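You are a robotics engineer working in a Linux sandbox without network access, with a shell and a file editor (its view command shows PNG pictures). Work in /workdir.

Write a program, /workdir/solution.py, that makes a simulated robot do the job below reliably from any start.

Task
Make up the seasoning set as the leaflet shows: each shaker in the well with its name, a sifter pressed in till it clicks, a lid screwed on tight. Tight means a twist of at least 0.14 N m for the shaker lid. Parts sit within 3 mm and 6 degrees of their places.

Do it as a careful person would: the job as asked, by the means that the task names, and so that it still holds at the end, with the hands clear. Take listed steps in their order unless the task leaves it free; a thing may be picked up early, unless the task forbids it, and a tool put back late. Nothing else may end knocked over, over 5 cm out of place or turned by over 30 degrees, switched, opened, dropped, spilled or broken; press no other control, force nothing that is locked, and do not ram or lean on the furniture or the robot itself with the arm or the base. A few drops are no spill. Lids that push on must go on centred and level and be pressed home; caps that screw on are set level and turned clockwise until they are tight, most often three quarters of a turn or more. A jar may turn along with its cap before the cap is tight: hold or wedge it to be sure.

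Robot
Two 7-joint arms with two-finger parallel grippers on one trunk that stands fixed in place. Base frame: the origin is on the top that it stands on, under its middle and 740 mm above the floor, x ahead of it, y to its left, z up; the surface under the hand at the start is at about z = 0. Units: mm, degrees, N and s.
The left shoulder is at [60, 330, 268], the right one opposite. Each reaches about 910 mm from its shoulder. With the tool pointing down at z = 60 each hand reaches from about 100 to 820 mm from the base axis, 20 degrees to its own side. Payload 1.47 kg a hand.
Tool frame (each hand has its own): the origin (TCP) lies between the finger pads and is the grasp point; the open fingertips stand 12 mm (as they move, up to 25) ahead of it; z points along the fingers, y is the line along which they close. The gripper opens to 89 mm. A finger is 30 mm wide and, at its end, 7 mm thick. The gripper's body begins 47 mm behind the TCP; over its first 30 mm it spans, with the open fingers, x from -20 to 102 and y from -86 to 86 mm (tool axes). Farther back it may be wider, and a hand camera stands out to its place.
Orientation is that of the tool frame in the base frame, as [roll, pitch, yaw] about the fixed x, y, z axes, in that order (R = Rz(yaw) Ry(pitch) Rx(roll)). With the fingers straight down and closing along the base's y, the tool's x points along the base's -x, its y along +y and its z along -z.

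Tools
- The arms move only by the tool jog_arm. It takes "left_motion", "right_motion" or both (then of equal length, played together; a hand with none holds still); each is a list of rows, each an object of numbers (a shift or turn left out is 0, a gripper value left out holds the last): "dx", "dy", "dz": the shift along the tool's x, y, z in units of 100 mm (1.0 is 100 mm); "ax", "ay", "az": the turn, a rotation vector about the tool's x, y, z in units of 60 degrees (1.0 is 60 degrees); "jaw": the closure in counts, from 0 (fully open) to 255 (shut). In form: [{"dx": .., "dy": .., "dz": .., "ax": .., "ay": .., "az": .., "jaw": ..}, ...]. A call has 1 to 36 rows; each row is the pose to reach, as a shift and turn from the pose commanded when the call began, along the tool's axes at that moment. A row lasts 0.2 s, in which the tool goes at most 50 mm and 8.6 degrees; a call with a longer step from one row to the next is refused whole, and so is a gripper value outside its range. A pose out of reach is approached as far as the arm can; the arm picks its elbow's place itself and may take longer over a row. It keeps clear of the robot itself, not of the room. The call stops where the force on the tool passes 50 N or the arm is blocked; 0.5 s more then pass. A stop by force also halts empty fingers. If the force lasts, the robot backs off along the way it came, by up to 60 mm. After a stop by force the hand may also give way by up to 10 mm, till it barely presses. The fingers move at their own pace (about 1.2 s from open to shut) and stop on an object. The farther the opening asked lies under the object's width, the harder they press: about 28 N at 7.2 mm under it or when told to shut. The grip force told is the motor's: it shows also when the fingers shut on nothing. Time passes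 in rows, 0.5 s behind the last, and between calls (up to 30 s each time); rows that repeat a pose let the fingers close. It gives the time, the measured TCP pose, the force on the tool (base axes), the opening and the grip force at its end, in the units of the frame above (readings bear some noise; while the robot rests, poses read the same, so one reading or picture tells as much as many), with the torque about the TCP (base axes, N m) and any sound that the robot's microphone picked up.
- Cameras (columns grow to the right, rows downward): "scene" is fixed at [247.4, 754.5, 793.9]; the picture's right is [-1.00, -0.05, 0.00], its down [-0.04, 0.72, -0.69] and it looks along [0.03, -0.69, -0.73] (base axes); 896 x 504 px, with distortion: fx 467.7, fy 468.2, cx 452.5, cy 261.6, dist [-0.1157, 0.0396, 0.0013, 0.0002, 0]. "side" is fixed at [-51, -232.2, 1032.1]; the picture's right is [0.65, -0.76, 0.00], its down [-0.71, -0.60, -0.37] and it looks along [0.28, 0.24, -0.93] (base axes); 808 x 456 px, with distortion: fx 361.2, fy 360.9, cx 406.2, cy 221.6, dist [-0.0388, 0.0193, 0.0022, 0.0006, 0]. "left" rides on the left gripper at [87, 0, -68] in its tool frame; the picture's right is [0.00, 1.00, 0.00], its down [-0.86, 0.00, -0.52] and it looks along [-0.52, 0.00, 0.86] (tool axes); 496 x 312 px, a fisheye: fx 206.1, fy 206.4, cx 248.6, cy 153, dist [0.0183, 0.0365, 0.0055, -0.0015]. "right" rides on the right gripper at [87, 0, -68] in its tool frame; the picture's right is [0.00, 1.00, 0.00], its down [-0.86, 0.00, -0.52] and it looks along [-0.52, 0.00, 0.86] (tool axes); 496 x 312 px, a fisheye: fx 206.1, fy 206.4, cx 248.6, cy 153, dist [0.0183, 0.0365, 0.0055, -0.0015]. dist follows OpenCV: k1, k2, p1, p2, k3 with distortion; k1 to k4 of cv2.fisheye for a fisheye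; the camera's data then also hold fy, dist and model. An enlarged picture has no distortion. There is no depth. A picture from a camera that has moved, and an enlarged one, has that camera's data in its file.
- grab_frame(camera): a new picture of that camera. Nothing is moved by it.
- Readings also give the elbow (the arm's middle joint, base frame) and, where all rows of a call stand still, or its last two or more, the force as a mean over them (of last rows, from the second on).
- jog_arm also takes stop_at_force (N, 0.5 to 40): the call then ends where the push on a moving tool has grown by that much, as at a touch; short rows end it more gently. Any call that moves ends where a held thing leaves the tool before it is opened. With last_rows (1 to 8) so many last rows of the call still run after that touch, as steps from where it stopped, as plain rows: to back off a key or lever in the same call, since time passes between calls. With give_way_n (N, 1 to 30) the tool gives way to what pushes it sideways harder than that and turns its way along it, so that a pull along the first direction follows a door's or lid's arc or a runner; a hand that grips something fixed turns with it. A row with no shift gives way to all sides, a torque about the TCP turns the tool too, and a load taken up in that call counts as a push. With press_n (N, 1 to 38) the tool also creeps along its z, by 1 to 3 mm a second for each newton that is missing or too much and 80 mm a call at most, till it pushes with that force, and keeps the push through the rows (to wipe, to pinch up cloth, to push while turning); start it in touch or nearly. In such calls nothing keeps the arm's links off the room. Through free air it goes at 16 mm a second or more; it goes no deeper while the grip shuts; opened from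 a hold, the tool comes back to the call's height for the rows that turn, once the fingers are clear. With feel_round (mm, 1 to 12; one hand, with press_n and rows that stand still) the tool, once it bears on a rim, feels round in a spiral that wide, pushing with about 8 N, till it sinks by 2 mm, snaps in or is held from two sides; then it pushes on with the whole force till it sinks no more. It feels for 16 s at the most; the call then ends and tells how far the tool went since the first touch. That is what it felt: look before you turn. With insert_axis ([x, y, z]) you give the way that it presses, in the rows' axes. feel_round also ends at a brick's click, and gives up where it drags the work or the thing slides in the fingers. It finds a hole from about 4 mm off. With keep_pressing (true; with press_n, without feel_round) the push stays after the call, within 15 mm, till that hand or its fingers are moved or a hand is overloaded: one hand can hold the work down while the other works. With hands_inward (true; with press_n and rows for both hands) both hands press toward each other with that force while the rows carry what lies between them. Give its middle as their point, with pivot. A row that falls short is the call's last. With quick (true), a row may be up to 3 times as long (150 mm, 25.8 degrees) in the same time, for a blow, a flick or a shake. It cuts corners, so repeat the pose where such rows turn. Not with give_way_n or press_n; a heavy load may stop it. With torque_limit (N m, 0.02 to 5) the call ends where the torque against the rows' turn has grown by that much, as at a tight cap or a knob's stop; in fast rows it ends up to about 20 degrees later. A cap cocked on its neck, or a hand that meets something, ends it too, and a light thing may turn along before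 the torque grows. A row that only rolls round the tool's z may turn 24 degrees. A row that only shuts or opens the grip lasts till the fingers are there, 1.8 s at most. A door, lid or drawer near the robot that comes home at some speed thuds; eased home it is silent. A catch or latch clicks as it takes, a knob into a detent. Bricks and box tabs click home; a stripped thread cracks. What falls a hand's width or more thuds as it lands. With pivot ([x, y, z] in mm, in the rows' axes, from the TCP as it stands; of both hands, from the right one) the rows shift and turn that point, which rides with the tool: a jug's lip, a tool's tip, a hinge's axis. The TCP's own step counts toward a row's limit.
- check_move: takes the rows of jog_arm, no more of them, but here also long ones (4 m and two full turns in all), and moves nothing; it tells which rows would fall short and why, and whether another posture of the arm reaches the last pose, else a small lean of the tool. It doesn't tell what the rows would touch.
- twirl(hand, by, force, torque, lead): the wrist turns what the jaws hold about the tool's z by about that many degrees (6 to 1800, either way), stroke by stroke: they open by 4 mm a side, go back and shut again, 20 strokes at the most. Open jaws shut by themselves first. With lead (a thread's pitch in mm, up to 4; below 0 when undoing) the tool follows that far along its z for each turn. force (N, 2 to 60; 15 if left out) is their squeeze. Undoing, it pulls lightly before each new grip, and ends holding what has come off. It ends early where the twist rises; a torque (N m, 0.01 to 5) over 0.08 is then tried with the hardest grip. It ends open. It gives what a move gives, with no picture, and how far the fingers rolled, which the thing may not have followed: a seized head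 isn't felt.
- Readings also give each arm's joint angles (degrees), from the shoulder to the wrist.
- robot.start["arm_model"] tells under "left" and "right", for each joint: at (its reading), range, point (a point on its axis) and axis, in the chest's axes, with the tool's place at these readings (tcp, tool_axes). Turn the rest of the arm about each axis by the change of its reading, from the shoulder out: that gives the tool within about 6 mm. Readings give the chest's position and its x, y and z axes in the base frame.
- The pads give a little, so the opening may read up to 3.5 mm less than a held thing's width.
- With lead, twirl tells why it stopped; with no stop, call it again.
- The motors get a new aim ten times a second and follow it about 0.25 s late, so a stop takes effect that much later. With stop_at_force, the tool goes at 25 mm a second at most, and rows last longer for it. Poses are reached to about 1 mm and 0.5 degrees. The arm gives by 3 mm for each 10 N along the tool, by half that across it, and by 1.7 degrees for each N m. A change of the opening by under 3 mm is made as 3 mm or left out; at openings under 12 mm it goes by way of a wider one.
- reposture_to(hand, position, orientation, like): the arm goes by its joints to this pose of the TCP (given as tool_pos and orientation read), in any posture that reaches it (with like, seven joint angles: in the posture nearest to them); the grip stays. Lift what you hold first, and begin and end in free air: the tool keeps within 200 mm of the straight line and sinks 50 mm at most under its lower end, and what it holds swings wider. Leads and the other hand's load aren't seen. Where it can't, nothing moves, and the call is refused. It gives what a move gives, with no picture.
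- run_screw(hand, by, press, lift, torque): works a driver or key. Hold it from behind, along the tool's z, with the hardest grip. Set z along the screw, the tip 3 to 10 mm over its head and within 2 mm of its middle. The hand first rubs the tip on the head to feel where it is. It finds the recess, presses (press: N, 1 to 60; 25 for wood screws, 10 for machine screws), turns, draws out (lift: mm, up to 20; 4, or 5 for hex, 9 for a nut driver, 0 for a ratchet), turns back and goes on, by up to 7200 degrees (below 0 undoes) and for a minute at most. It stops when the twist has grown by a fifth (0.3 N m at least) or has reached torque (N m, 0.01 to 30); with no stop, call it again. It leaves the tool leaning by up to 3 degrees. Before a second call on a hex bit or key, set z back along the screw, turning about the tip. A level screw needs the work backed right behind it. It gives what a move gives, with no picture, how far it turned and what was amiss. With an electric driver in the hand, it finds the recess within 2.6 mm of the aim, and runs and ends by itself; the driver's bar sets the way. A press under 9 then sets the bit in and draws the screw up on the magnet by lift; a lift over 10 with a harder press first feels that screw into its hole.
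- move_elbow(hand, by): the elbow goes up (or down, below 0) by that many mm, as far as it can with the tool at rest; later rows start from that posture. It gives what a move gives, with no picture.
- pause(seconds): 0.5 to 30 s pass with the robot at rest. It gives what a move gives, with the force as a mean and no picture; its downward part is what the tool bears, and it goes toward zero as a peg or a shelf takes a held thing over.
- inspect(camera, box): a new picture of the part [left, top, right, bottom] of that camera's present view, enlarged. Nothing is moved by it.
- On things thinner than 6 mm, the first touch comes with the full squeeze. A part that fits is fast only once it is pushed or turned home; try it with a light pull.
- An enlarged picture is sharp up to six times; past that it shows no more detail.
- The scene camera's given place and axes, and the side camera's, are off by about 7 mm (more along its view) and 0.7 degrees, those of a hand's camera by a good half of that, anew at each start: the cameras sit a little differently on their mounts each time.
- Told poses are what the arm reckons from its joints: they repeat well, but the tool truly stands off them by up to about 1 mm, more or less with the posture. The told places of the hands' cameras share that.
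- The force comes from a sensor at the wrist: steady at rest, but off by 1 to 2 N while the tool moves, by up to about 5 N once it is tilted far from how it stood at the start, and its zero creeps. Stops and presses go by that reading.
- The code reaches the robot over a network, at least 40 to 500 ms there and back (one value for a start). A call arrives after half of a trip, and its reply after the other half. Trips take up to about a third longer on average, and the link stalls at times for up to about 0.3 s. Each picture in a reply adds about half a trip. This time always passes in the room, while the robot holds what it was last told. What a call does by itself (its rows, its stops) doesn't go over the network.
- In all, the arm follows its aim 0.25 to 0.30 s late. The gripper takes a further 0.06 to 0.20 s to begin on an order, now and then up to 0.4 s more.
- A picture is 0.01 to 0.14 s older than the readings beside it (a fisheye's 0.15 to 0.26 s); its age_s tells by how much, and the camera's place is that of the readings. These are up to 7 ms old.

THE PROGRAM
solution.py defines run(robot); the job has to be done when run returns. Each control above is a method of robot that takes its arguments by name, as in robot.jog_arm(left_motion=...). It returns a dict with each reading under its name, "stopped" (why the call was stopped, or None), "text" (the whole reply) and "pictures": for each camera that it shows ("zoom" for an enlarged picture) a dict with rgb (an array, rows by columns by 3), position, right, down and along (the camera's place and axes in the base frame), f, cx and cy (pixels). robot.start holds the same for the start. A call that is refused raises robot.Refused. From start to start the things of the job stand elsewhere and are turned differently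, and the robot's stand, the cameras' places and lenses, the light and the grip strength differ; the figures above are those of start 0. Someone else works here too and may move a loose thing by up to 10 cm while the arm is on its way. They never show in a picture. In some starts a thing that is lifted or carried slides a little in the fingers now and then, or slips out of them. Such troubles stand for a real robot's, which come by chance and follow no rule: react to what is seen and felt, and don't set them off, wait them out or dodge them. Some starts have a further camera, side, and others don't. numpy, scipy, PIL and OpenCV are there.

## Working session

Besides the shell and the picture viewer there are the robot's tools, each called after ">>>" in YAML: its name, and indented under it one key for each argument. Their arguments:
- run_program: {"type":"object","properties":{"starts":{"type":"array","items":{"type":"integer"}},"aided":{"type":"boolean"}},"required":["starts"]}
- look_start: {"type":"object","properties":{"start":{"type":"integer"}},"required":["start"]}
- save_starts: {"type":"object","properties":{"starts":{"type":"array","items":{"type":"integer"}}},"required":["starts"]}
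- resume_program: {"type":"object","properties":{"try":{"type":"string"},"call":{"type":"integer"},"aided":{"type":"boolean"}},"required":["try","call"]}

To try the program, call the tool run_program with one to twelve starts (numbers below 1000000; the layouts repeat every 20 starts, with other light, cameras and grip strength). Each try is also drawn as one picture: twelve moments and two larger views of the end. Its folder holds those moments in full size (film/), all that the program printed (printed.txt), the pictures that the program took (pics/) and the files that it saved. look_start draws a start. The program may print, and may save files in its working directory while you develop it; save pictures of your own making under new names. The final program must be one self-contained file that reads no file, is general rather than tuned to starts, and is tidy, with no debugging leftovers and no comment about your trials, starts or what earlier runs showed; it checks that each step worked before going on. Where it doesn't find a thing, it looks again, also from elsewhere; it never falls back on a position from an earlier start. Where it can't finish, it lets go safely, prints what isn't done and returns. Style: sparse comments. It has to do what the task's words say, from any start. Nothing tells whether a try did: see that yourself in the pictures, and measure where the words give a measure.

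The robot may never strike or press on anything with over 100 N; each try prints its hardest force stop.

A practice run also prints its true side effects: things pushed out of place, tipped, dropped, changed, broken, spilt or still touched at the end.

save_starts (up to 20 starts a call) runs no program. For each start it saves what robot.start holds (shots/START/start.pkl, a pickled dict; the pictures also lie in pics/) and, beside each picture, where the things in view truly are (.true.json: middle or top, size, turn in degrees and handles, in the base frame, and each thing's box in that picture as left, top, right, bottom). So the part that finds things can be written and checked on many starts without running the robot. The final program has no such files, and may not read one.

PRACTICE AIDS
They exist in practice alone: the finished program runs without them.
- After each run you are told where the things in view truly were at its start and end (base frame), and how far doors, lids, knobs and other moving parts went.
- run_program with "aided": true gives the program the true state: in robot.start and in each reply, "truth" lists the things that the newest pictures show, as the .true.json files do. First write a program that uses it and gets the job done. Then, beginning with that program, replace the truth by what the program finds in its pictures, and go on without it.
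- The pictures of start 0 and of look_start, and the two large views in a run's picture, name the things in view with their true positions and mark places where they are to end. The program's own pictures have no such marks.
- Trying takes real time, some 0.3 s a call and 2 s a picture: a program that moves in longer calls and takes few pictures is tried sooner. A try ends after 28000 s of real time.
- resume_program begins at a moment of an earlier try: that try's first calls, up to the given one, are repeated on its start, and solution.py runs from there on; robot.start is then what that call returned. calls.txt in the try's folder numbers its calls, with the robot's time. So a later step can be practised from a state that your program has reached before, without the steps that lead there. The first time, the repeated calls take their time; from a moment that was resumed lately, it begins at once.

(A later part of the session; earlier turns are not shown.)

View /workdir/runs/024_start224/film.png

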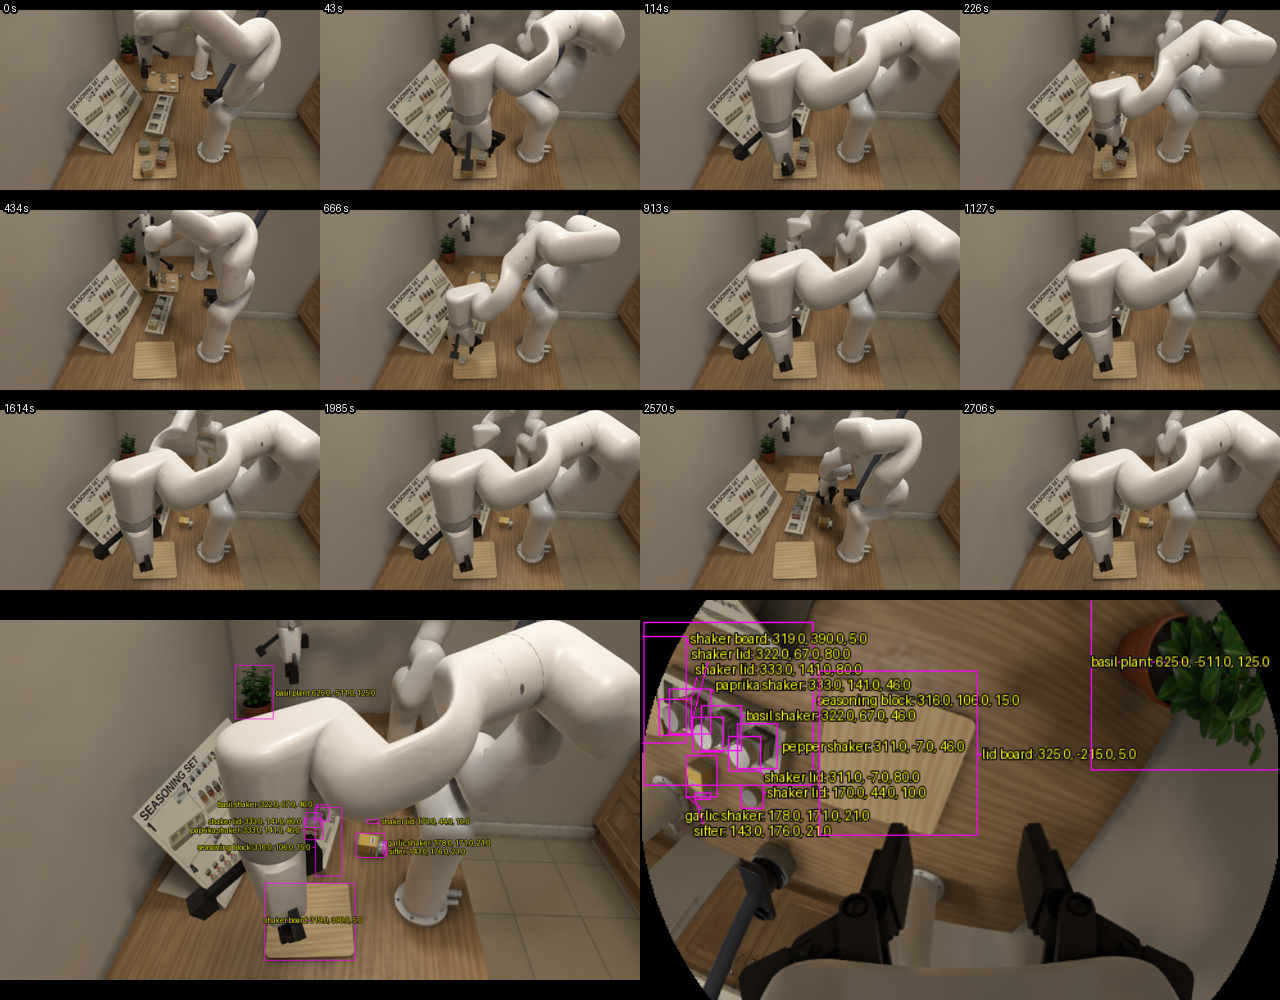

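```bash
cd /workdir/runs; s=220; cut -c1-230 024_start$s/printed.txt | grep -vE "^TWIRL|gauge_load|gauge_seat|felt down" | sed -n 18,190p
```

```text
  doubts 
#120 t177 cpu0.9 examine: left garlic [321.  443.6  46.1] tilt 0.0 yaw 9.2 s0.00 m0.89 | truth garlic shaker d=[-0.   0.6  0.1] tilt 0 yaw -81.0
#128 t192 cpu0.0 take: left p [321.2 443.5  67.5] head 9 slant 0 w 42.0 seen m0.88 load [-0.3  0.  21.3] lean [0. 0.]
#150 t218 cpu0.0 done: garlic shaker
#158 t229 cpu0.8 examine: left paprika [258.  425.7  46.6] tilt 0.0 yaw 77.7 s0.00 m0.87 | truth paprika shaker d=[0.  0.7 0.6] tilt 0 yaw 78.0
#165 t241 cpu0.0 take: left p [258.5 425.9  68.5] head 78 slant 0 w 42.0 seen m0.89 load [-0.1 -0.  22. ] lean [0. 0.]
#186 t270 cpu0.0 done: paprika shaker
#202 t294 cpu1.1 examine: right pepper [260.9 287.1  45.6] tilt 0.0 yaw 1.7 s0.00 m0.87 | truth pepper shaker d=[-1.1 -0.9 -0.4] tilt 0 yaw 1.0
#209 t307 cpu0.0 take: right p [262.  287.5  67.9] head 2 slant 0 w 42.0 seen m0.90 load [-0.8  0.  22.1] lean [0. 0.]
DROP shaker [278.2  70.1 118.3] 0.22360670692926835
   !! _drop/grip jog_arm the pepper has slipped out of the fingers
the pepper has slipped out of the fingers
#224 t332 cpu3.3 seek: shaker swept False
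  shaker [275.   71.   66.1] tilt 0.3 yaw 43.2 s0.95 m0.72 | truth pepper shaker d=[-1.  -1.   0.1] tilt 0 yaw -47.0
#230 t342 cpu1.0 examine: right pepper [275.5  71.   65.6] tilt 0.0 yaw 43.4 s0.00 m0.85 | truth pepper shaker d=[-0.5 -1.  -0.4] tilt 0 yaw -47.0
#237 t354 cpu0.0 take: right p [275.2  70.9  87.6] head 43 slant 0 w 42.0 seen m0.88 load [ 0.1  0.  21.9] lean [0. 0.]
#249 t372 cpu0.0 done: pepper shaker
#261 t390 cpu1.4 examine: left basil [447.6 426.7  22.2] tilt 90.2 yaw 157.1 s1.01 m0.81 | truth basil shaker d=[0.6 0.7 1.2] tilt 90 yaw 38.0
#269 t404 cpu0.0 take: left p [447.4 426.8  33.2] head 128 slant 0 w 72.0 seen m0.99 load [-0.4 -0.  11.1] lean [90.  0.]
#276 t417 cpu0.2 put_down: basil [440.6 510.4  21. ] tilt 90.0 yaw 150.0 s0.00 m0.00 slant 0
#282 t425 cpu1.3 examine: left basil [440.4 510.5  22. ] tilt 90.2 yaw 128.7 s1.21 m0.99 | truth basil shaker d=[0.4 0.5 1. ] tilt 90 yaw -30.0
#290 t441 cpu0.0 take: left p [444.7 508.1  33.3] head -30 slant 20 w 42.0 seen m0.67 load [-0.7 -0.  12.3] lean [ 0. 70.]
#300 t458 cpu0.7 put_down: basil [440.  510.4  36. ] tilt 0.0 yaw -90.0 s0.00 m0.00 slant 68
#309 t471 cpu0.6 examine: left basil [440.7 510.1  36.2] tilt 0.0 yaw -0.5 s0.00 m0.91 | truth basil shaker d=[0.7 1.1 0.2] tilt 0 yaw 90.0
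#317 t487 cpu0.0 take: left p [440.7 510.2  58.1] head -0 slant 0 w 42.0 seen m0.89 load [-0.3  0.  21.7] lean [0. 0.]
#332 t509 cpu0.0 done: basil shaker
#340 t519 cpu1.3 examine: left sifter [ 253.7 -142.3   16.2] tilt 0.0 yaw -90.0 s0.00 m0.85 | truth sifter d=[0.7 0.7 0.2] tilt 0 yaw 90.0
#356 t548 cpu0.0 take: right p [ 255.6 -150.9   41.4] head 120 slant 40 w 33.6 seen m0.91 load [-10.3   0.   23.8] lean [ 0. 40.]
FLIP sifter [271.4 399.   83.5] 100.00030546510479
#380 t583 cpu7.4 seek: sifter swept False
  sifter [230.  484.5   5.3] tilt 179.0 yaw 146.2 s1.19 m0.75 | truth sifter d=[ 0.   0.5 -0.7] tilt 180 yaw -154.0
  lid [120.5 260.9  24. ] tilt 126.3 yaw -160.9 s0.92 m0.89 | truth shaker lid d=[-303.5  402.9    4. ] tilt 0 yaw -61.0
  lid [407.  445.9  35. ] tilt 96.8 yaw -74.6 s0.78 m0.69 | truth shaker lid d=[-17.  587.9  15. ] tilt 0 yaw -61.0
#386 t598 cpu1.8 examine: left sifter [230.5 484.3   6.3] tilt 180.0 yaw 146.4 s0.00 m0.89 | truth sifter d=[0.5 0.3 0.3] tilt 180 yaw -154.0
#398 t618 cpu0.0 take: left p [224.2 498.1  30.5] head -64 slant 60 w 25.9 seen m0.89 load [-14.2   0.   24.1] lean [  -0. -120.]
#407 t637 cpu1.9 put_down: sifter [364.5 359.5  15.8] tilt 0.0 yaw 30.0 s0.00 m0.00 slant 40
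#419 t656 cpu1.7 examine: left sifter [ 353.9 -118.2   16.4] tilt 0.0 yaw 59.5 s0.00 m0.89 | truth sifter d=[0.9 0.8 0.4] tilt 0 yaw 60.0
#427 t672 cpu0.0 take: left p [ 353.6 -118.5   40.9] head -30 slant 0 w 33.6 seen m0.91 load [ 0.1 -0.  24.3] lean [0. 0.]
   #455 insert/press_sifter jog_arm [330.7 189.5 110. ] w 0.0  ['heard: snap']
the garlic sifter did not click
#466 t723 cpu0.5 examine: left sifter [330.2 188.7  81.3] tilt 0.0 yaw -95.4 s0.00 m0.91 | truth sifter d=[0.2 0.7 0.3] tilt 0 yaw 85.0
#479 t742 cpu0.0 done: garlic sifter
#493 t760 cpu1.9 examine: right sifter [ 312.5 -208.    16.1] tilt 0.0 yaw 49.8 s0.00 m0.95 | truth sifter d=[-0.5 -1.   0.1] tilt 0 yaw 110.0
#501 t776 cpu0.0 take: right p [ 307.7 -202.4   41. ] head -55 slant 40 w 32.4 seen m0.92 load [-10.1  -0.   23.6] lean [ 0. 40.]
FLIP sifter [ 341.8 -179.1   83.6] 100.00013576240565
#516 t799 cpu5.6 seek: sifter swept False
  sifter [ 367.8 -171.2   15.5] tilt 2.2 yaw 47.4 s1.11 m0.76 | truth sifter d=[-1.2 -1.2 -0.5] tilt 0 yaw -12.0
#522 t812 cpu1.5 examine: right sifter [ 368.2 -171.1   16.5] tilt 0.0 yaw 107.8 s0.00 m0.95 | truth sifter d=[-0.8 -1.1  0.5] tilt 0 yaw -12.0
#529 t825 cpu0.0 take: right p [ 368.2 -171.5   40.3] head -117 slant 0 w 32.4 seen m0.94 load [-0.   0.  23.7] lean [0. 0.]
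   #554 insert/press_sifter jog_arm [322.5 114.7 110.5] w 0.0  ['heard: snap']
#554 t861 cpu0.0 done: paprika sifter
#569 t885 cpu1.6 examine: left sifter [372.4 374.4  16.5] tilt 0.0 yaw -89.3 s0.00 m0.85 | truth sifter d=[0.4 0.4 0.5] tilt 0 yaw -29.0
#577 t900 cpu0.0 take: left p [372.9 374.6  40.7] head -14 slant 0 w 32.4 seen m0.95 load [-0.4  0.  24.1] lean [0. 0.]
DROP sifter [304.4  67.4 106. ] 29.800609497054097
   !! _drop/grip jog_arm the sifter has slipped out of the fingers
the sifter has slipped out of the fingers
#593 t926 cpu4.7 seek: sifter swept False
  sifter [277.8  95.2  42.3] tilt 174.6 yaw 98.4 s0.77 m0.58 | truth sifter d=[-2.2 -3.8  6.3] tilt 180 yaw 99.0
  lid [473.6   9.6  16.7] tilt 97.8 yaw 10.2 s0.71 m0.70 | truth shaker lid d=[ 49.6 151.6  -3.3] tilt 0 yaw -61.0
  lid [179.9  51.   21.8] tilt 91.2 yaw -123.7 s0.65 m0.63 | truth shaker lid d=[-244.1  193.     1.8] tilt 0 yaw -61.0
the sifter is not where it was thought to be
the lid is not where it was thought to be
the lid is not where it was thought to be
#663 t1015 cpu55.4 seek: sifter swept True
  lid [564.  688.8  20.7] tilt 51.0 yaw 4.5 s0.55 m0.52 | truth shaker lid d=[140.  830.8   0.7] tilt 0 yaw -61.0
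  seat [316.6  40.1  82.5] tilt 0.0 yaw -95.1 s0.00 m0.00 | truth sifter d=[ -6.4 -73.9   1.5] tilt 0 yaw 100.0
  seat [309.9 -34.6  82.5] tilt 0.0 yaw -95.1 s0.00 m0.00 | truth sifter d=[  29.9 -133.6   46.5] tilt 180 yaw 99.0
the lid is not where it was thought to be
the sifter is not where it was thought to be
the sifter is not where it was thought to be
#708 t1116 cpu2.5 examine: right sifter [ 126.1 -241.     6.1] tilt 0.0 yaw 17.2 s0.00 m0.91 | truth sifter d=[ 0.1 -1.   0.1] tilt 0 yaw 17.0
#716 t1132 cpu0.0 take: right p [ 129.1 -237.9   31.6] head 47 slant 30 w 33.6 seen m0.92 load [ 9.1 -0.  24.1] lean [  0. -30.]
#724 t1148 cpu0.9 put_down: sifter [170.5 -44.2   5.5] tilt 0.0 yaw 60.0 s0.00 m0.00 slant 30
#731 t1157 cpu1.1 examine: right sifter [170.3 -44.5   5.9] tilt 0.0 yaw 0.0 s0.00 m0.86 | truth sifter d=[-0.7 -1.5 -0.1] tilt 0 yaw 60.0
#738 t1169 cpu0.0 take: right p [170.7 -44.4  29.7] head 45 slant 0 w 32.4 seen m0.90 load [-0.1 -0.  23.5] lean [0. 0.]
   #762 insert/press_sifter jog_arm [316.5  39.4 110.6] w 0.0  ['heard: snap']
#762 t1202 cpu0.0 done: basil sifter
#821 t1269 cpu42.7 seek: sifter swept True
  lid [567.2 131.8  20. ] tilt 129.5 yaw -7.8 s0.75 m0.67 | truth shaker lid d=[143.2 273.8   0. ] tilt 0 yaw -61.0
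  lid [564.1 105.   23.7] tilt 129.5 yaw -31.2 s0.74 m0.66 | truth shaker lid d=[140.1 247.    3.7] tilt 0 yaw -61.0
  lid [578.2 681.2  23.3] tilt 131.0 yaw 2.0 s0.57 m0.75 | truth shaker lid d=[154.2 823.2   3.3] tilt 0 yaw -61.0
  seat [309.9 -34.6  82.5] tilt 0.0 yaw -95.1 s0.00 m0.00 | truth sifter d=[ -7.1 -74.6   1.5] tilt 0 yaw -170.0
the lid is not where it was thought to be
the lid is not where it was thought to be
the lid is not where it was thought to be
the sifter is not where it was thought to be
#919 t1437 cpu36.9 seek: sifter swept True
  seat [309.9 -34.6  82.5] tilt 0.0 yaw -95.1 s0.00 m0.00 | truth sifter d=[ -7.1 -74.6   1.5] tilt 0 yaw -170.0
the sifter is not where it was thought to be
#980 t1540 cpu31.2 seek: sifter swept True
  lid [  24.2 -429.5   20.3] tilt 54.5 yaw 177.1 s0.55 m0.52 | truth shaker lid d=[-195.8 -108.5    4.3] tilt 20 yaw -10.0
  lid [541.2 170.7  20. ] tilt 104.5 yaw 104.8 s0.45 m0.33 | truth shaker lid d=[117.2 312.7   0. ] tilt 0 yaw -61.0
  lid [581.7 673.5  26.8] tilt 129.0 yaw -4.8 s0.16 m0.57 | truth shaker lid d=[157.7 815.5   6.8] tilt 0 yaw -61.0
  seat [309.9 -34.6  82.5] tilt 0.0 yaw -95.1 s0.00 m0.00 | truth sifter d=[ -7.1 -74.6   1.5] tilt 0 yaw -170.0
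the left arm finds no way to [ -64. -379.  152.]
the lid is not where it was thought to be
the sifter is not where it was thought to be
the lid is not where it was thought to be
#1070 t1692 cpu30.2 seek: sifter swept True
  lid [332.1 217.9  46.9] tilt 87.8 yaw -12.6 s0.49 m0.38 | truth shaker lid d=[-91.9 359.9  26.9] tilt 0 yaw -61.0
  seat [309.9 -34.6  82.5] tilt 0.0 yaw -95.1 s0.00 m0.00 | truth sifter d=[ -7.1 -74.6   1.5] tilt 0 yaw -170.0
the lid is not where it was thought to be
the sifter is not where it was thought to be
#1139 t1807 cpu32.1 seek: sifter swept True
  lid [563.   60.4  23.8] tilt 129.0 yaw -32.5 s0.74 m0.66 | truth shaker lid d=[139.  202.4   3.8] tilt 0 yaw -61.0
  lid [  4.1 668.1  22.7] tilt 48.2 yaw -172.7 s0.46 m0.44 | truth shaker lid d=[-419.9  810.1    2.7] tilt 0 yaw -61.0
  sifter [278.9  97.9  35.2] tilt 164.4 yaw 161.2 s0.32 m0.34 | truth sifter d=[-1.1 -1.1 -0.8] tilt 180 yaw 99.0
  seat [309.9 -34.6  82.5] tilt 0.0 yaw -95.1 s0.00 m0.00 | truth sifter d=[ -7.1 -74.6   1.5] tilt 0 yaw -170.0
the lid is not where it was thought to be
#1155 t1860 cpu1.3 examine: right sifter [279.3  97.6  35.7] tilt 180.0 yaw 99.3 s0.00 m0.86 | truth sifter d=[-0.7 -1.4 -0.3] tilt 180 yaw 99.0
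#1169 t1886 cpu0.0 take: right p [266.3  98.2  60.5] head -6 slant 60 w 25.2 seen m0.87 load [-15.1  -0.   23.6] lean [  -0. -120.]
#1186 t1913 cpu1.5 put_down: sifter [ 349.7 -194.8   15.5] tilt 0.0 yaw 135.0 s0.00 m0.00 slant 40
#1194 t1922 cpu0.9 examine: right sifter [ 331.7 -218.9   16. ] tilt 180.0 yaw 59.6 s0.00 m0.88 | truth sifter d=[-0.3 -0.9  0. ] tilt 180 yaw 180.0
#1204 t1940 cpu0.0 take: right p [ 336.7 -218.9   44.6] head -0 slant 40 w 25.9 seen m0.88 load [14.4  0.  25.3] lean [ -0. 140.]
#1215 t1959 cpu0.8 put_down: sifter [ 365.1 -210.    15.8] tilt 0.0 yaw 90.0 s0.00 m0.00 slant 60
#1225 t1973 cpu1.0 examine: right sifter [ 384.9 -221.8   15.8] tilt 180.0 yaw 150.7 s0.00 m0.89 | truth sifter d=[-1.1 -0.8 -0.2] tilt 180 yaw 151.0
#1235 t1990 cpu0.0 take: right p [ 388.3 -209.1   40.9] head -104 slant 60 w 25.2 seen m0.90 load [-15.1  -0.   23.9] lean [  -0. -120.]
#1250 t2015 cpu0.9 put_down: sifter [ 320.1 -181.    15.5] tilt 0.0 yaw 75.0 s0.00 m0.00 slant 40
#1258 t2025 cpu1.0 examine: right sifter [ 301.8 -175.3   16. ] tilt 0.0 yaw 12.5 s0.00 m0.92 | truth sifter d=[-0.2 -1.3  0. ] tilt 0 yaw 133.0
the fingers did not get round the sifter
#1276 t2054 cpu1.1 examine: right sifter [ 301.1 -176.3   15.8] tilt 0.0 yaw 12.4 s0.00 m0.93 | truth sifter d=[-0.9 -1.3 -0.2] tilt 0 yaw 132.0
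the fingers did not get round the sifter
#1292 t2077 cpu1.2 examine: right sifter [ 301.1 -176.2   16. ] tilt 0.0 yaw 11.1 s0.00 m0.95 | truth sifter d=[-0.9 -1.2  0. ] tilt 0 yaw 131.0
#1299 t2090 cpu0.0 take: right p [ 301.4 -176.2   40.4] head 11 slant 0 w 33.6 seen m0.90 load [-0.2 -0.  24.1] lean [0. 0.]
   #1318 insert/press_sifter jog_arm [308.4 -34.9 110.2] w 0.0  ['heard: snap']
#1318 t2117 cpu0.0 done: pepper sifter
#1329 t2134 cpu1.3 examine: right lid [ 423.4 -143.1   19.9] tilt 0.0 yaw -13.3 s0.00 m0.93 | truth shaker lid d=[-0.6 -1.1 -0.1] tilt 0 yaw -61.0
#1338 t2150 cpu0.0 take: right p [ 422.3 -136.9   41.8] head -74 slant 40 w 40.8 seen m0.60 load [-9.4  0.  20.1] lean [ 0. 40.]
FLIP lid [ 294.  -138.    84.8] 100.20003375619314
#1355 t2173 cpu4.0 seek: lid swept False
  lid [ 259.6 -215.2   19.8] tilt 1.7 yaw 3.3 s0.77 m0.59 | truth shaker lid d=[-0.4 -1.2 -0.2] tilt 0 yaw 165.0
  lid [ 327.  -135.2   18.9] tilt 170.3 yaw -175.4 s0.73 m0.46 | truth shaker lid d=[ 1.  -3.2 -1.1] tilt 180 yaw 163.0
  lid [318.  -69.4  53.1] tilt 89.8 yaw 6.5 s0.47 m0.28 | truth shaker lid d=[-8.  62.6 33.1] tilt 180 yaw 163.0
#1362 t2186 cpu1.3 examine: right lid [ 259.7 -215.4   20. ] tilt 0.0 yaw -0.8 s0.00 m0.89 | truth shaker lid d=[-0.3 -1.4 -0. ] tilt 0 yaw 165.0
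#1377 t2212 cpu0.0 take: left p [ 261.4 -213.8   38.8] head -16 slant 0 w 42.0 seen m0.93 load [-0.4 -0.  18.7] lean [0. 0.]
   #1396 insert/screw_lid twirl [330.3 189.5  99.1] w 62.9 the twist at the wrist rose to the torque asked for ['fingers rolled: 530.0', 'strokes: 5']
   #1397 insert/screw_lid twirl [330.  188.8 111.7] w 40.3 it has come off its thread and is still held ['fingers rolled: -670.0', 'strokes: 4']
the garlic lid did not come tight
#1406 t2328 cpu0.3 examine: left lid [329.8 189.2  86.2] tilt 0.0 yaw -92.1 s0.00 m0.91 | truth shaker lid d=[0.8 0.2 0.2] tilt 0 yaw -63.0
#1414 t2342 cpu0.0 take: left p [329.7 189.7 105.6] head -92 slant 0 w 42.0 seen m0.80 load [ 0.  -0.  19.3] lean [0. 0.]
the place for the garlic lid was not where it had been
the place for the garlic lid was not where it had been
the place for the garlic lid was not where it had been
the lid does not sit well in the fingers
   #1455 put_down/go/travel reposture_to [270.  115.4 158.1] w 42.0 stopped (left hand): the force on the tool passed its limit at 51 N (the readings are from after the stop); the commanded pose is now the measured one []
#1462 t2406 cpu0.8 put_down: lid [169.4  30.2  10. ] tilt 0.0 yaw -89.9 s0.00 m0.00 slant 15
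#1475 t2428 cpu1.0 examine: right lid [ 427.6 -276.3   20. ] tilt 0.0 yaw -7.0 s0.00 m0.93 | truth shaker lid d=[-0.4 -1.3  0. ] tilt 0 yaw 159.0
#1482 t2441 cpu0.0 take: right p [ 427.2 -275.7   39.1] head 68 slant 0 w 42.0 seen m0.86 load [ 0.1  0.  19. ] lean [0. 0.]
   #1497 insert/screw_lid twirl [323.6 113.5 103.2] w 61.9 the twist at the wrist rose to the torque asked for ['fingers rolled: 543.0', 'strokes: 5']
#1497 t2503 cpu0.0 done: paprika lid
the lid is not where it was thought to be
#1513 t2525 cpu3.5 seek: lid swept False
  lid [ 326.2 -134.2   18.1] tilt 174.4 yaw 179.8 s0.97 m0.62 | truth shaker lid d=[ 0.2 -2.2 -1.9] tilt 180 yaw 163.0
#1520 t2538 cpu1.2 examine: right lid [ 325.1 -133.5   19.8] tilt 180.0 yaw 178.4 s0.00 m0.76 | truth shaker lid d=[-0.9 -1.5 -0.2] tilt 180 yaw 163.0
#1528 t2553 cpu0.0 take: right p [ 327.1 -134.3   41.6] head -16 slant 30 w 42.0 seen m0.70 load [ 9.4 -0.  19.9] lean [ -0. 150.]
#1538 t2569 cpu0.6 put_down: lid [ 394.7 -255.7   31. ] tilt 90.0 yaw 180.0 s0.00 m0.00 slant 53
the lid is not where it was thought to be
#1563 t2611 cpu6.0 seek: lid swept False
  lid [172.5 -10.   23.3] tilt 91.6 yaw -174.1 s0.51 m0.40 | truth shaker lid d=[  0.5 -80.    2.3] tilt 90 yaw -2.0
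  lid [171.1  67.4  18.4] tilt 103.1 yaw -136.5 s0.39 m0.40 | truth shaker lid d=[-0.9 -2.6 -2.6] tilt 90 yaw -2.0
the lid is not where it was thought to be
#1575 t2631 cpu1.0 examine: left lid [172.1  69.9  21.1] tilt 90.2 yaw -1.3 s0.98 m0.55 | truth shaker lid d=[ 0.1 -0.1  0.1] tilt 90 yaw -2.0
the lid has been moved
#1588 t2648 cpu1.3 examine: left lid [172.4  69.9  21.2] tilt 91.8 yaw -12.4 s0.94 m0.64 | truth shaker lid d=[ 0.4 -0.1  0.2] tilt 90 yaw -2.0
#1606 t2677 cpu0.0 take: right p [172.7  79.1  34.3] head 88 slant 22 w 42.0 seen m0.58 load [-5.1 -0.  15.8] lean [ 0. 70.]
   #1618 put_down/feel jog_arm [ 279.6 -164.3   90.9] w 42.5 stopped in row 2 (right hand): the force on the tool passed its limit at 55 N (the readings are from after the stop); the commanded pose is now the me []
#1620 t2704 cpu6.8 put_down: lid [ 267.8 -164.1   20. ] tilt 0.0 yaw 165.0 s0.00 m0.00 slant 63
the lid is not where it was thought to be
#1635 t2728 cpu5.9 seek: lid swept False
  sifter [ 294.8 -167.6   23.9] tilt 69.9 yaw 176.9 s0.79 m0.77 | truth sifter d=[ 22.8  -3.6 -57.1] tilt 0 yaw 177.0
  lid [ 215.7 -220.3   31.1] tilt 122.0 yaw -150.9 s0.56 m0.51 | truth shaker lid d=[-56.3 -56.3 -54.9] tilt 0 yaw 24.0
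  lid [338.7   2.4  50.8] tilt 121.7 yaw -2.3 s0.46 m0.28 | truth shaker lid d=[  15.7 -111.6  -29.2] tilt 0 yaw 88.0
the lid is not where it was thought to be
```

```bash
cd /workdir/runs; s=226; cut -c1-200 024_start$s/printed.txt | grep -vE "^TWIRL|gauge_load|gauge_seat|felt down|^  lid|^  seat" | uniq -c | sed -n 18,150p
```

```text
      1 #163 t236 cpu0.0 take: left p [319.  351.3  67.4] head 40 slant 0 w 42.1 seen m0.91 load [-0.5 -0.  21.3] lean [0. 0.]
      1 #180 t259 cpu0.0 done: basil shaker
      1 #190 t272 cpu1.2 examine: left paprika [202.4 472.3  46. ] tilt 0.0 yaw 24.7 s0.00 m0.93 | truth paprika shaker d=[ 0.4  0.3 -0. ] tilt 0 yaw 25.0
      1 #199 t286 cpu0.0 take: left p [206.5 473.9  57. ] head 25 slant 20 w 42.1 seen m0.82 load [-0.  -0.  11.5] lean [  0. -20.]
      1 #206 t298 cpu0.2 put_down: paprika [320.1 479.7  46. ] tilt 0.0 yaw 30.0 s0.00 m0.00 slant 20
      1 #212 t305 cpu0.9 examine: left paprika [319.6 479.4  46.3] tilt 0.0 yaw 29.9 s0.00 m0.92 | truth paprika shaker d=[0.6 0.4 0.3] tilt 0 yaw 30.0
      1 #219 t316 cpu0.0 take: left p [319.6 479.9  68.3] head 30 slant 0 w 42.1 seen m0.90 load [-0.3  0.  22.1] lean [0. 0.]
      1 DROP shaker [307.1 330.4 127.6] 0.2000000000034569
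      1    !! _drop/grip jog_arm the paprika has slipped out of the fingers
      1 the paprika has slipped out of the fingers
      1 #231 t333 cpu2.4 seek: shaker swept False
      1   shaker [304.8 316.6  40.8] tilt 30.1 yaw -88.4 s0.99 m0.68 | truth paprika shaker d=[ 0.8  0.6 -0.2] tilt 30 yaw 1.0
      1 #237 t343 cpu1.7 examine: left paprika [304.9 316.5  41.1] tilt 30.2 yaw -88.6 s1.16 m0.85 | truth paprika shaker d=[0.9 0.5 0.1] tilt 30 yaw 1.0
      1 #244 t356 cpu0.0 take: left p [305.4 314.2  53.2] head 91 slant 10 w 42.1 seen m0.83 load [-0.1 -0.  12.1] lean [  0. -20.]
      1 #252 t369 cpu0.2 put_down: paprika [410.3 420.3  36. ] tilt 0.0 yaw -120.0 s0.00 m0.00 slant 20
      1 #258 t376 cpu0.7 examine: left paprika [411.  420.3  36. ] tilt 0.0 yaw 60.4 s0.00 m0.89 | truth paprika shaker d=[ 1.   0.3 -0. ] tilt 0 yaw -30.0
      1 #268 t394 cpu0.0 take: left p [410.4 420.   57.3] head -119 slant 0 w 42.1 seen m0.92 load [-0.3 -0.  21.4] lean [0. 0.]
      1 the paprika did not go in
      1 #294 t432 cpu0.0 done: paprika shaker
      1 #305 t445 cpu1.5 examine: left pepper [224.6 384.1  46.1] tilt 0.0 yaw -3.8 s0.00 m0.94 | truth pepper shaker d=[0.6 0.1 0.1] tilt 0 yaw -94.0
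      1 #314 t460 cpu0.0 take: left p [229.8 384.5  57.3] head -4 slant 20 w 42.1 seen m0.84 load [-0.7  0.  12. ] lean [  0. -20.]
      1 #322 t473 cpu0.2 put_down: pepper [320.2 480.2  46. ] tilt 0.0 yaw 30.0 s0.00 m0.00 slant 20
      1 #329 t480 cpu0.9 examine: left pepper [320.  480.1  46. ] tilt 0.0 yaw 30.1 s0.00 m0.91 | truth pepper shaker d=[0.  0.1 0. ] tilt 0 yaw -60.0
      1 #336 t493 cpu0.0 take: left p [320.3 480.1  68. ] head 30 slant 0 w 42.1 seen m0.90 load [-0.1  0.  21.9] lean [0. 0.]
      1    !! fetch/glide/call/rest pause the pepper hangs by its neck
      1    !! fetch/glide jog_arm the pepper hangs by its neck
      1 the pepper hangs by its neck
      1 #344 t505 cpu0.2 put_down: pepper [320.2 480.2  46. ] tilt 0.0 yaw 30.0 s0.00 m0.00 slant 0
      1 #350 t513 cpu0.7 examine: left pepper [322.9 481.9  45.7] tilt 0.0 yaw 30.0 s0.00 m0.90 | truth pepper shaker d=[-0.1  0.9 -0.3] tilt 0 yaw -60.0
      1 #357 t524 cpu0.0 take: left p [323.  481.5  67.9] head 30 slant 0 w 42.1 seen m0.89 load [ 0.1 -0.  22. ] lean [0. 0.]
      1 #377 t550 cpu0.0 done: pepper shaker
      1 #390 t573 cpu2.2 examine: left sifter [ 203.9 -164.9   15.4] tilt 0.0 yaw 90.0 s0.00 m0.90 | truth sifter d=[ 0.9  0.1 -0.6] tilt 0 yaw 90.0
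      1 #399 t591 cpu0.0 take: left p [ 212.4 -162.5   40.2] head -165 slant 40 w 32.5 seen m0.93 load [-9.4  0.  24.1] lean [ 0. 40.]
      1    !! _flip/go/travel/call/rest pause the sifter has slipped out of the fingers
      1    !! _flip/go/travel reposture_to the sifter has slipped out of the fingers
      1 the sifter has slipped out of the fingers
      1 #415 t615 cpu12.2 seek: sifter swept False
      1   sifter [189.2 292.5   5.4] tilt 0.6 yaw 27.2 s1.18 m0.74 | truth sifter d=[ 0.2  0.5 -0.6] tilt 0 yaw 28.0
      1 #423 t635 cpu2.2 examine: left sifter [189.4 291.9   6.1] tilt 0.0 yaw 27.9 s0.00 m0.95 | truth sifter d=[ 0.4 -0.1  0.1] tilt 0 yaw 28.0
      1 #432 t651 cpu0.0 take: left p [189.4 292.3  32.9] head 13 slant 20 w 32.5 seen m0.90 load [ 9.5  0.  25. ] lean [  0. -20.]
      1 #440 t664 cpu0.6 put_down: sifter [319.7 480.3  15.5] tilt 0.0 yaw 45.0 s0.00 m0.00 slant 20
      1 #452 t680 cpu1.7 examine: left sifter [203.5 -92.7  15.6] tilt 0.0 yaw 30.0 s0.00 m0.91 | truth sifter d=[ 0.5  0.3 -0.4] tilt 0 yaw 90.0
      1 #460 t695 cpu0.0 take: left p [203.8 -92.5  40. ] head 45 slant 0 w 32.5 seen m0.90 load [-0.1  0.  24.1] lean [0. 0.]
      1    !! insert/go/travel/call/rest pause the sifter has slipped out of the fingers
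      1    !! insert/go/travel reposture_to the sifter has slipped out of the fingers
      1 the sifter has slipped out of the fingers
      1 #472 t713 cpu7.8 seek: sifter swept False
      1   sifter [274.5 -40.7   6.4] tilt 6.0 yaw 14.5 s1.20 m0.72 | truth sifter d=[ 0.5  0.3 -0.6] tilt 7 yaw 15.0
      1 #478 t728 cpu1.5 examine: left sifter [274.4 -40.5   7.3] tilt 6.4 yaw 14.7 s1.46 m0.93 | truth sifter d=[0.4 0.5 0.3] tilt 7 yaw 15.0
      1 #486 t742 cpu0.0 take: left p [273.6 -30.1  30.5] head -90 slant 6 w 32.5 seen m0.92 load [ 7.9 -0.  24.1] lean [0. 0.]
      1    !! put_down/go/travel/call/rest pause the sifter has slipped out of the fingers
      1    !! put_down/go/travel reposture_to the sifter has slipped out of the fingers
      1 the sifter has slipped out of the fingers
      1 #498 t761 cpu4.5 seek: sifter swept False
      1   sifter [ 197.4 -132.2   14.9] tilt 178.8 yaw 135.9 s1.20 m0.71 | truth sifter d=[ 0.4 -0.2 -1.1] tilt 180 yaw 76.0
      1   sifter [240.5  98.6  42.9] tilt 124.4 yaw -81.8 s0.68 m0.42 | truth sifter d=[-136.5  157.6   26.9] tilt 0 yaw -107.0
      1 #505 t774 cpu1.5 examine: left sifter [ 197.6 -132.    15.8] tilt 180.0 yaw 136.2 s0.00 m0.89 | truth sifter d=[ 0.6 -0.  -0.2] tilt 180 yaw 76.0
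      1 the fingers did not get round the sifter
      1 the sifter is not where it was thought to be
      1 #548 t842 cpu5.9 seek: sifter swept False
      1   sifter [ 194.4 -195.2   15. ] tilt 178.7 yaw 134.4 s1.16 m0.73 | truth sifter d=[ 1.4 -0.2 -1. ] tilt 180 yaw 75.0
      1 #562 t867 cpu1.9 examine: right sifter [ 192.6 -195.8   16. ] tilt 180.0 yaw 134.7 s0.00 m0.88 | truth sifter d=[-0.4 -0.8 -0. ] tilt 180 yaw 75.0
      1 #572 t884 cpu0.0 take: right p [ 202.  -186.3   41.8] head -135 slant 60 w 26.0 seen m0.90 load [-15.7  -0.   24.3] lean [  -0. -120.]
      1 #581 t900 cpu1.2 put_down: sifter [ 439.7 -329.8    6. ] tilt 0.0 yaw -0.0 s0.00 m0.00 slant 40
      1 #590 t913 cpu1.9 examine: right sifter [ 362.4 -269.7   16.1] tilt 0.0 yaw 21.8 s0.00 m0.90 | truth sifter d=[-0.6 -0.7  0.1] tilt 0 yaw 142.0
      1 #597 t925 cpu0.0 take: right p [ 362.4 -269.7   40.2] head 7 slant 0 w 32.5 seen m0.90 load [ 0.4 -0.  23.8] lean [0. 0.]
      1    #621 insert/press_sifter jog_arm [280.  257.6 111.1] w 0.0  ['heard: snap']
      1 the garlic sifter did not click
      1 #640 t983 cpu0.6 examine: left sifter [281.4 256.5  81.1] tilt 0.0 yaw -88.2 s0.00 m0.91 | truth sifter d=[0.4 0.5 0.1] tilt 0 yaw 152.0
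      1 #653 t1001 cpu0.0 done: garlic sifter
      1 #664 t1014 cpu1.7 examine: left sifter [377.5 -58.9  15.4] tilt 0.0 yaw 13.3 s0.00 m0.89 | truth sifter d=[ 0.5  0.1 -0.6] tilt 0 yaw -107.0
      1 #673 t1030 cpu0.0 take: left p [371.1 -64.   41.1] head 43 slant 40 w 33.5 seen m0.91 load [-10.3   0.   24.4] lean [ 0. 40.]
      1 FLIP sifter [220.5 372.4  83.5] 99.90003403275095
      1 #696 t1060 cpu5.3 seek: sifter swept False
      1   sifter [137.1 350.3   5.5] tilt 1.2 yaw 65.8 s1.10 m0.65 | truth sifter d=[ 0.1  0.3 -0.5] tilt 0 yaw -115.0
      1 #705 t1075 cpu2.6 examine: left sifter [137.3 350.5   5.8] tilt 0.0 yaw 5.4 s0.00 m0.88 | truth sifter d=[ 0.3  0.5 -0.2] tilt 0 yaw -115.0
      1 the fingers did not get round the sifter
      1 #734 t1115 cpu2.5 examine: left sifter [137.6 350.4   6.1] tilt 0.0 yaw 5.3 s0.00 m0.89 | truth sifter d=[0.6 0.4 0.1] tilt 0 yaw -115.0
      1 the fingers did not get round the sifter
      1 #763 t1156 cpu2.5 examine: left sifter [137.6 350.4   5.9] tilt 0.0 yaw 5.3 s0.00 m0.88 | truth sifter d=[ 0.6  0.4 -0.1] tilt 0 yaw -115.0
      1 the fingers did not get round the sifter
      1 #792 t1196 cpu2.5 examine: left sifter [137.3 350.5   6. ] tilt 0.0 yaw 5.3 s0.00 m0.89 | truth sifter d=[ 0.3  0.5 -0. ] tilt 0 yaw -115.0
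      1 the fingers did not get round the sifter
      1 #827 t1242 cpu2.6 examine: left sifter [137.6 350.4   5.8] tilt 0.0 yaw 65.3 s0.00 m0.88 | truth sifter d=[ 0.6  0.4 -0.2] tilt 0 yaw -115.0
      1 the fingers did not get round the sifter
      1 #856 t1283 cpu2.7 examine: left sifter [137.4 350.7   6. ] tilt 0.0 yaw 65.3 s0.00 m0.83 | truth sifter d=[0.4 0.7 0. ] tilt 0 yaw -115.0
      1 the fingers did not get round the sifter
      1 #885 t1322 cpu2.2 examine: left sifter [137.6 350.5   6. ] tilt 0.0 yaw 65.3 s0.00 m0.89 | truth sifter d=[ 0.6  0.5 -0. ] tilt 0 yaw -115.0
      1 the fingers did not get round the sifter
      1 #914 t1362 cpu2.4 examine: left sifter [137.3 350.5   6.1] tilt 0.0 yaw 5.3 s0.00 m0.89 | truth sifter d=[0.3 0.5 0.1] tilt 0 yaw -115.0
      1 the fingers did not get round the sifter
      1 #943 t1402 cpu2.3 examine: left sifter [137.5 350.8   6.1] tilt 0.0 yaw 5.3 s0.00 m0.83 | truth sifter d=[0.5 0.8 0.1] tilt 0 yaw -115.0
      1 the fingers did not get round the sifter
      1 #975 t1445 cpu3.1 examine: left sifter [137.4 350.2   5.8] tilt 0.0 yaw 5.4 s0.00 m0.85 | truth sifter d=[ 0.4  0.2 -0.2] tilt 0 yaw -115.0
      1 the fingers did not get round the sifter
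      1 #1004 t1486 cpu2.0 examine: left sifter [137.5 350.5   6. ] tilt 0.0 yaw 5.3 s0.00 m0.83 | truth sifter d=[0.5 0.5 0. ] tilt 0 yaw -115.0
      1 the fingers did not get round the sifter
      1 #1033 t1526 cpu2.1 examine: left sifter [137.6 350.6   6. ] tilt 0.0 yaw 5.3 s0.00 m0.87 | truth sifter d=[0.6 0.6 0. ] tilt 0 yaw -115.0
      1 the fingers did not get round the sifter
      1 #1062 t1566 cpu2.3 examine: left sifter [137.3 350.5   6. ] tilt 0.0 yaw 5.3 s0.00 m0.84 | truth sifter d=[ 0.3  0.5 -0. ] tilt 0 yaw -115.0
      1 the fingers did not get round the sifter
      1 #1091 t1605 cpu2.3 examine: left sifter [137.3 350.4   5.8] tilt 0.0 yaw 5.4 s0.00 m0.88 | truth sifter d=[ 0.3  0.4 -0.2] tilt 0 yaw -115.0
      1 the fingers did not get round the sifter
      1 #1123 t1649 cpu1.9 examine: left sifter [137.5 350.6   6. ] tilt 0.0 yaw 5.3 s0.00 m0.87 | truth sifter d=[ 0.5  0.6 -0. ] tilt 0 yaw -115.0
      1 the fingers did not get round the sifter
      1 #1152 t1688 cpu1.7 examine: left sifter [137.5 350.5   5.9] tilt 0.0 yaw 5.3 s0.00 m0.86 | truth sifter d=[ 0.5  0.5 -0.1] tilt 0 yaw -115.0
      1 the fingers did not get round the sifter
      1 #1181 t1727 cpu2.0 examine: left sifter [137.3 350.6   5.9] tilt 0.0 yaw 5.3 s0.00 m0.89 | truth sifter d=[ 0.3  0.6 -0.1] tilt 0 yaw -115.0
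      1 the fingers did not get round the sifter
      1 #1210 t1766 cpu1.7 examine: left sifter [137.4 350.4   5.9] tilt 0.0 yaw 5.4 s0.00 m0.87 | truth sifter d=[ 0.4  0.4 -0.1] tilt 0 yaw -115.0
      1 the fingers did not get round the sifter
      1 #1238 t1803 cpu1.5 examine: left sifter [137.3 350.3   5.8] tilt 0.0 yaw 5.3 s0.00 m0.82 | truth sifter d=[ 0.3  0.3 -0.2] tilt 0 yaw -115.0
      1 the fingers did not get round the sifter
      1 #1270 t1845 cpu1.7 examine: left sifter [137.6 350.3   6.1] tilt 0.0 yaw 5.3 s0.00 m0.87 | truth sifter d=[0.6 0.3 0.1] tilt 0 yaw -115.0
      1 the fingers did not get round the sifter
      1 #1299 t1884 cpu1.6 examine: left sifter [137.5 350.4   5.9] tilt 0.0 yaw 5.4 s0.00 m0.88 | truth sifter d=[ 0.5  0.4 -0.1] tilt 0 yaw -115.0
      1 the fingers did not get round the sifter
      1 #1328 t1922 cpu1.5 examine: left sifter [137.5 350.6   6.1] tilt 0.0 yaw 5.3 s0.00 m0.87 | truth sifter d=[0.5 0.6 0.1] tilt 0 yaw -115.0
      1 the fingers did not get round the sifter
      1 #1357 t1961 cpu2.0 examine: left sifter [137.4 350.5   6. ] tilt 0.0 yaw 5.3 s0.00 m0.88 | truth sifter d=[0.4 0.5 0. ] tilt 0 yaw -115.0
      1 the fingers did not get round the sifter
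      1 #1386 t2000 cpu2.5 examine: left sifter [137.4 350.2   6.1] tilt 0.0 yaw 65.4 s0.00 m0.89 | truth sifter d=[0.4 0.2 0.1] tilt 0 yaw -115.0
      1 the fingers did not get round the sifter
      1 #1421 t2047 cpu1.9 examine: left sifter [137.3 350.4   5.8] tilt 0.0 yaw 65.3 s0.00 m0.87 | truth sifter d=[ 0.3  0.4 -0.2] tilt 0 yaw -115.0
      1 the fingers did not get round the sifter
      1 #1450 t2086 cpu2.4 examine: left sifter [137.4 350.5   5.8] tilt 0.0 yaw 5.3 s0.00 m0.85 | truth sifter d=[ 0.4  0.5 -0.2] tilt 0 yaw -115.0
      1 the fingers did not get round the sifter
      1 #1479 t2126 cpu2.0 examine: left sifter [137.7 350.4   5.9] tilt 0.0 yaw 5.3 s0.00 m0.87 | truth sifter d=[ 0.7  0.4 -0.1] tilt 0 yaw -115.0
      1 the fingers did not get round the sifter
      1 #1508 t2165 cpu1.8 examine: left sifter [137.5 350.5   5.9] tilt 0.0 yaw 5.3 s0.00 m0.88 | truth sifter d=[ 0.5  0.5 -0.1] tilt 0 yaw -115.0
      1 the fingers did not get round the sifter
      1 #1536 t2203 cpu2.0 examine: left sifter [137.5 350.4   6.2] tilt 0.0 yaw 5.3 s0.00 m0.89 | truth sifter d=[0.5 0.4 0.2] tilt 0 yaw -115.0
      1 the fingers did not get round the sifter
```

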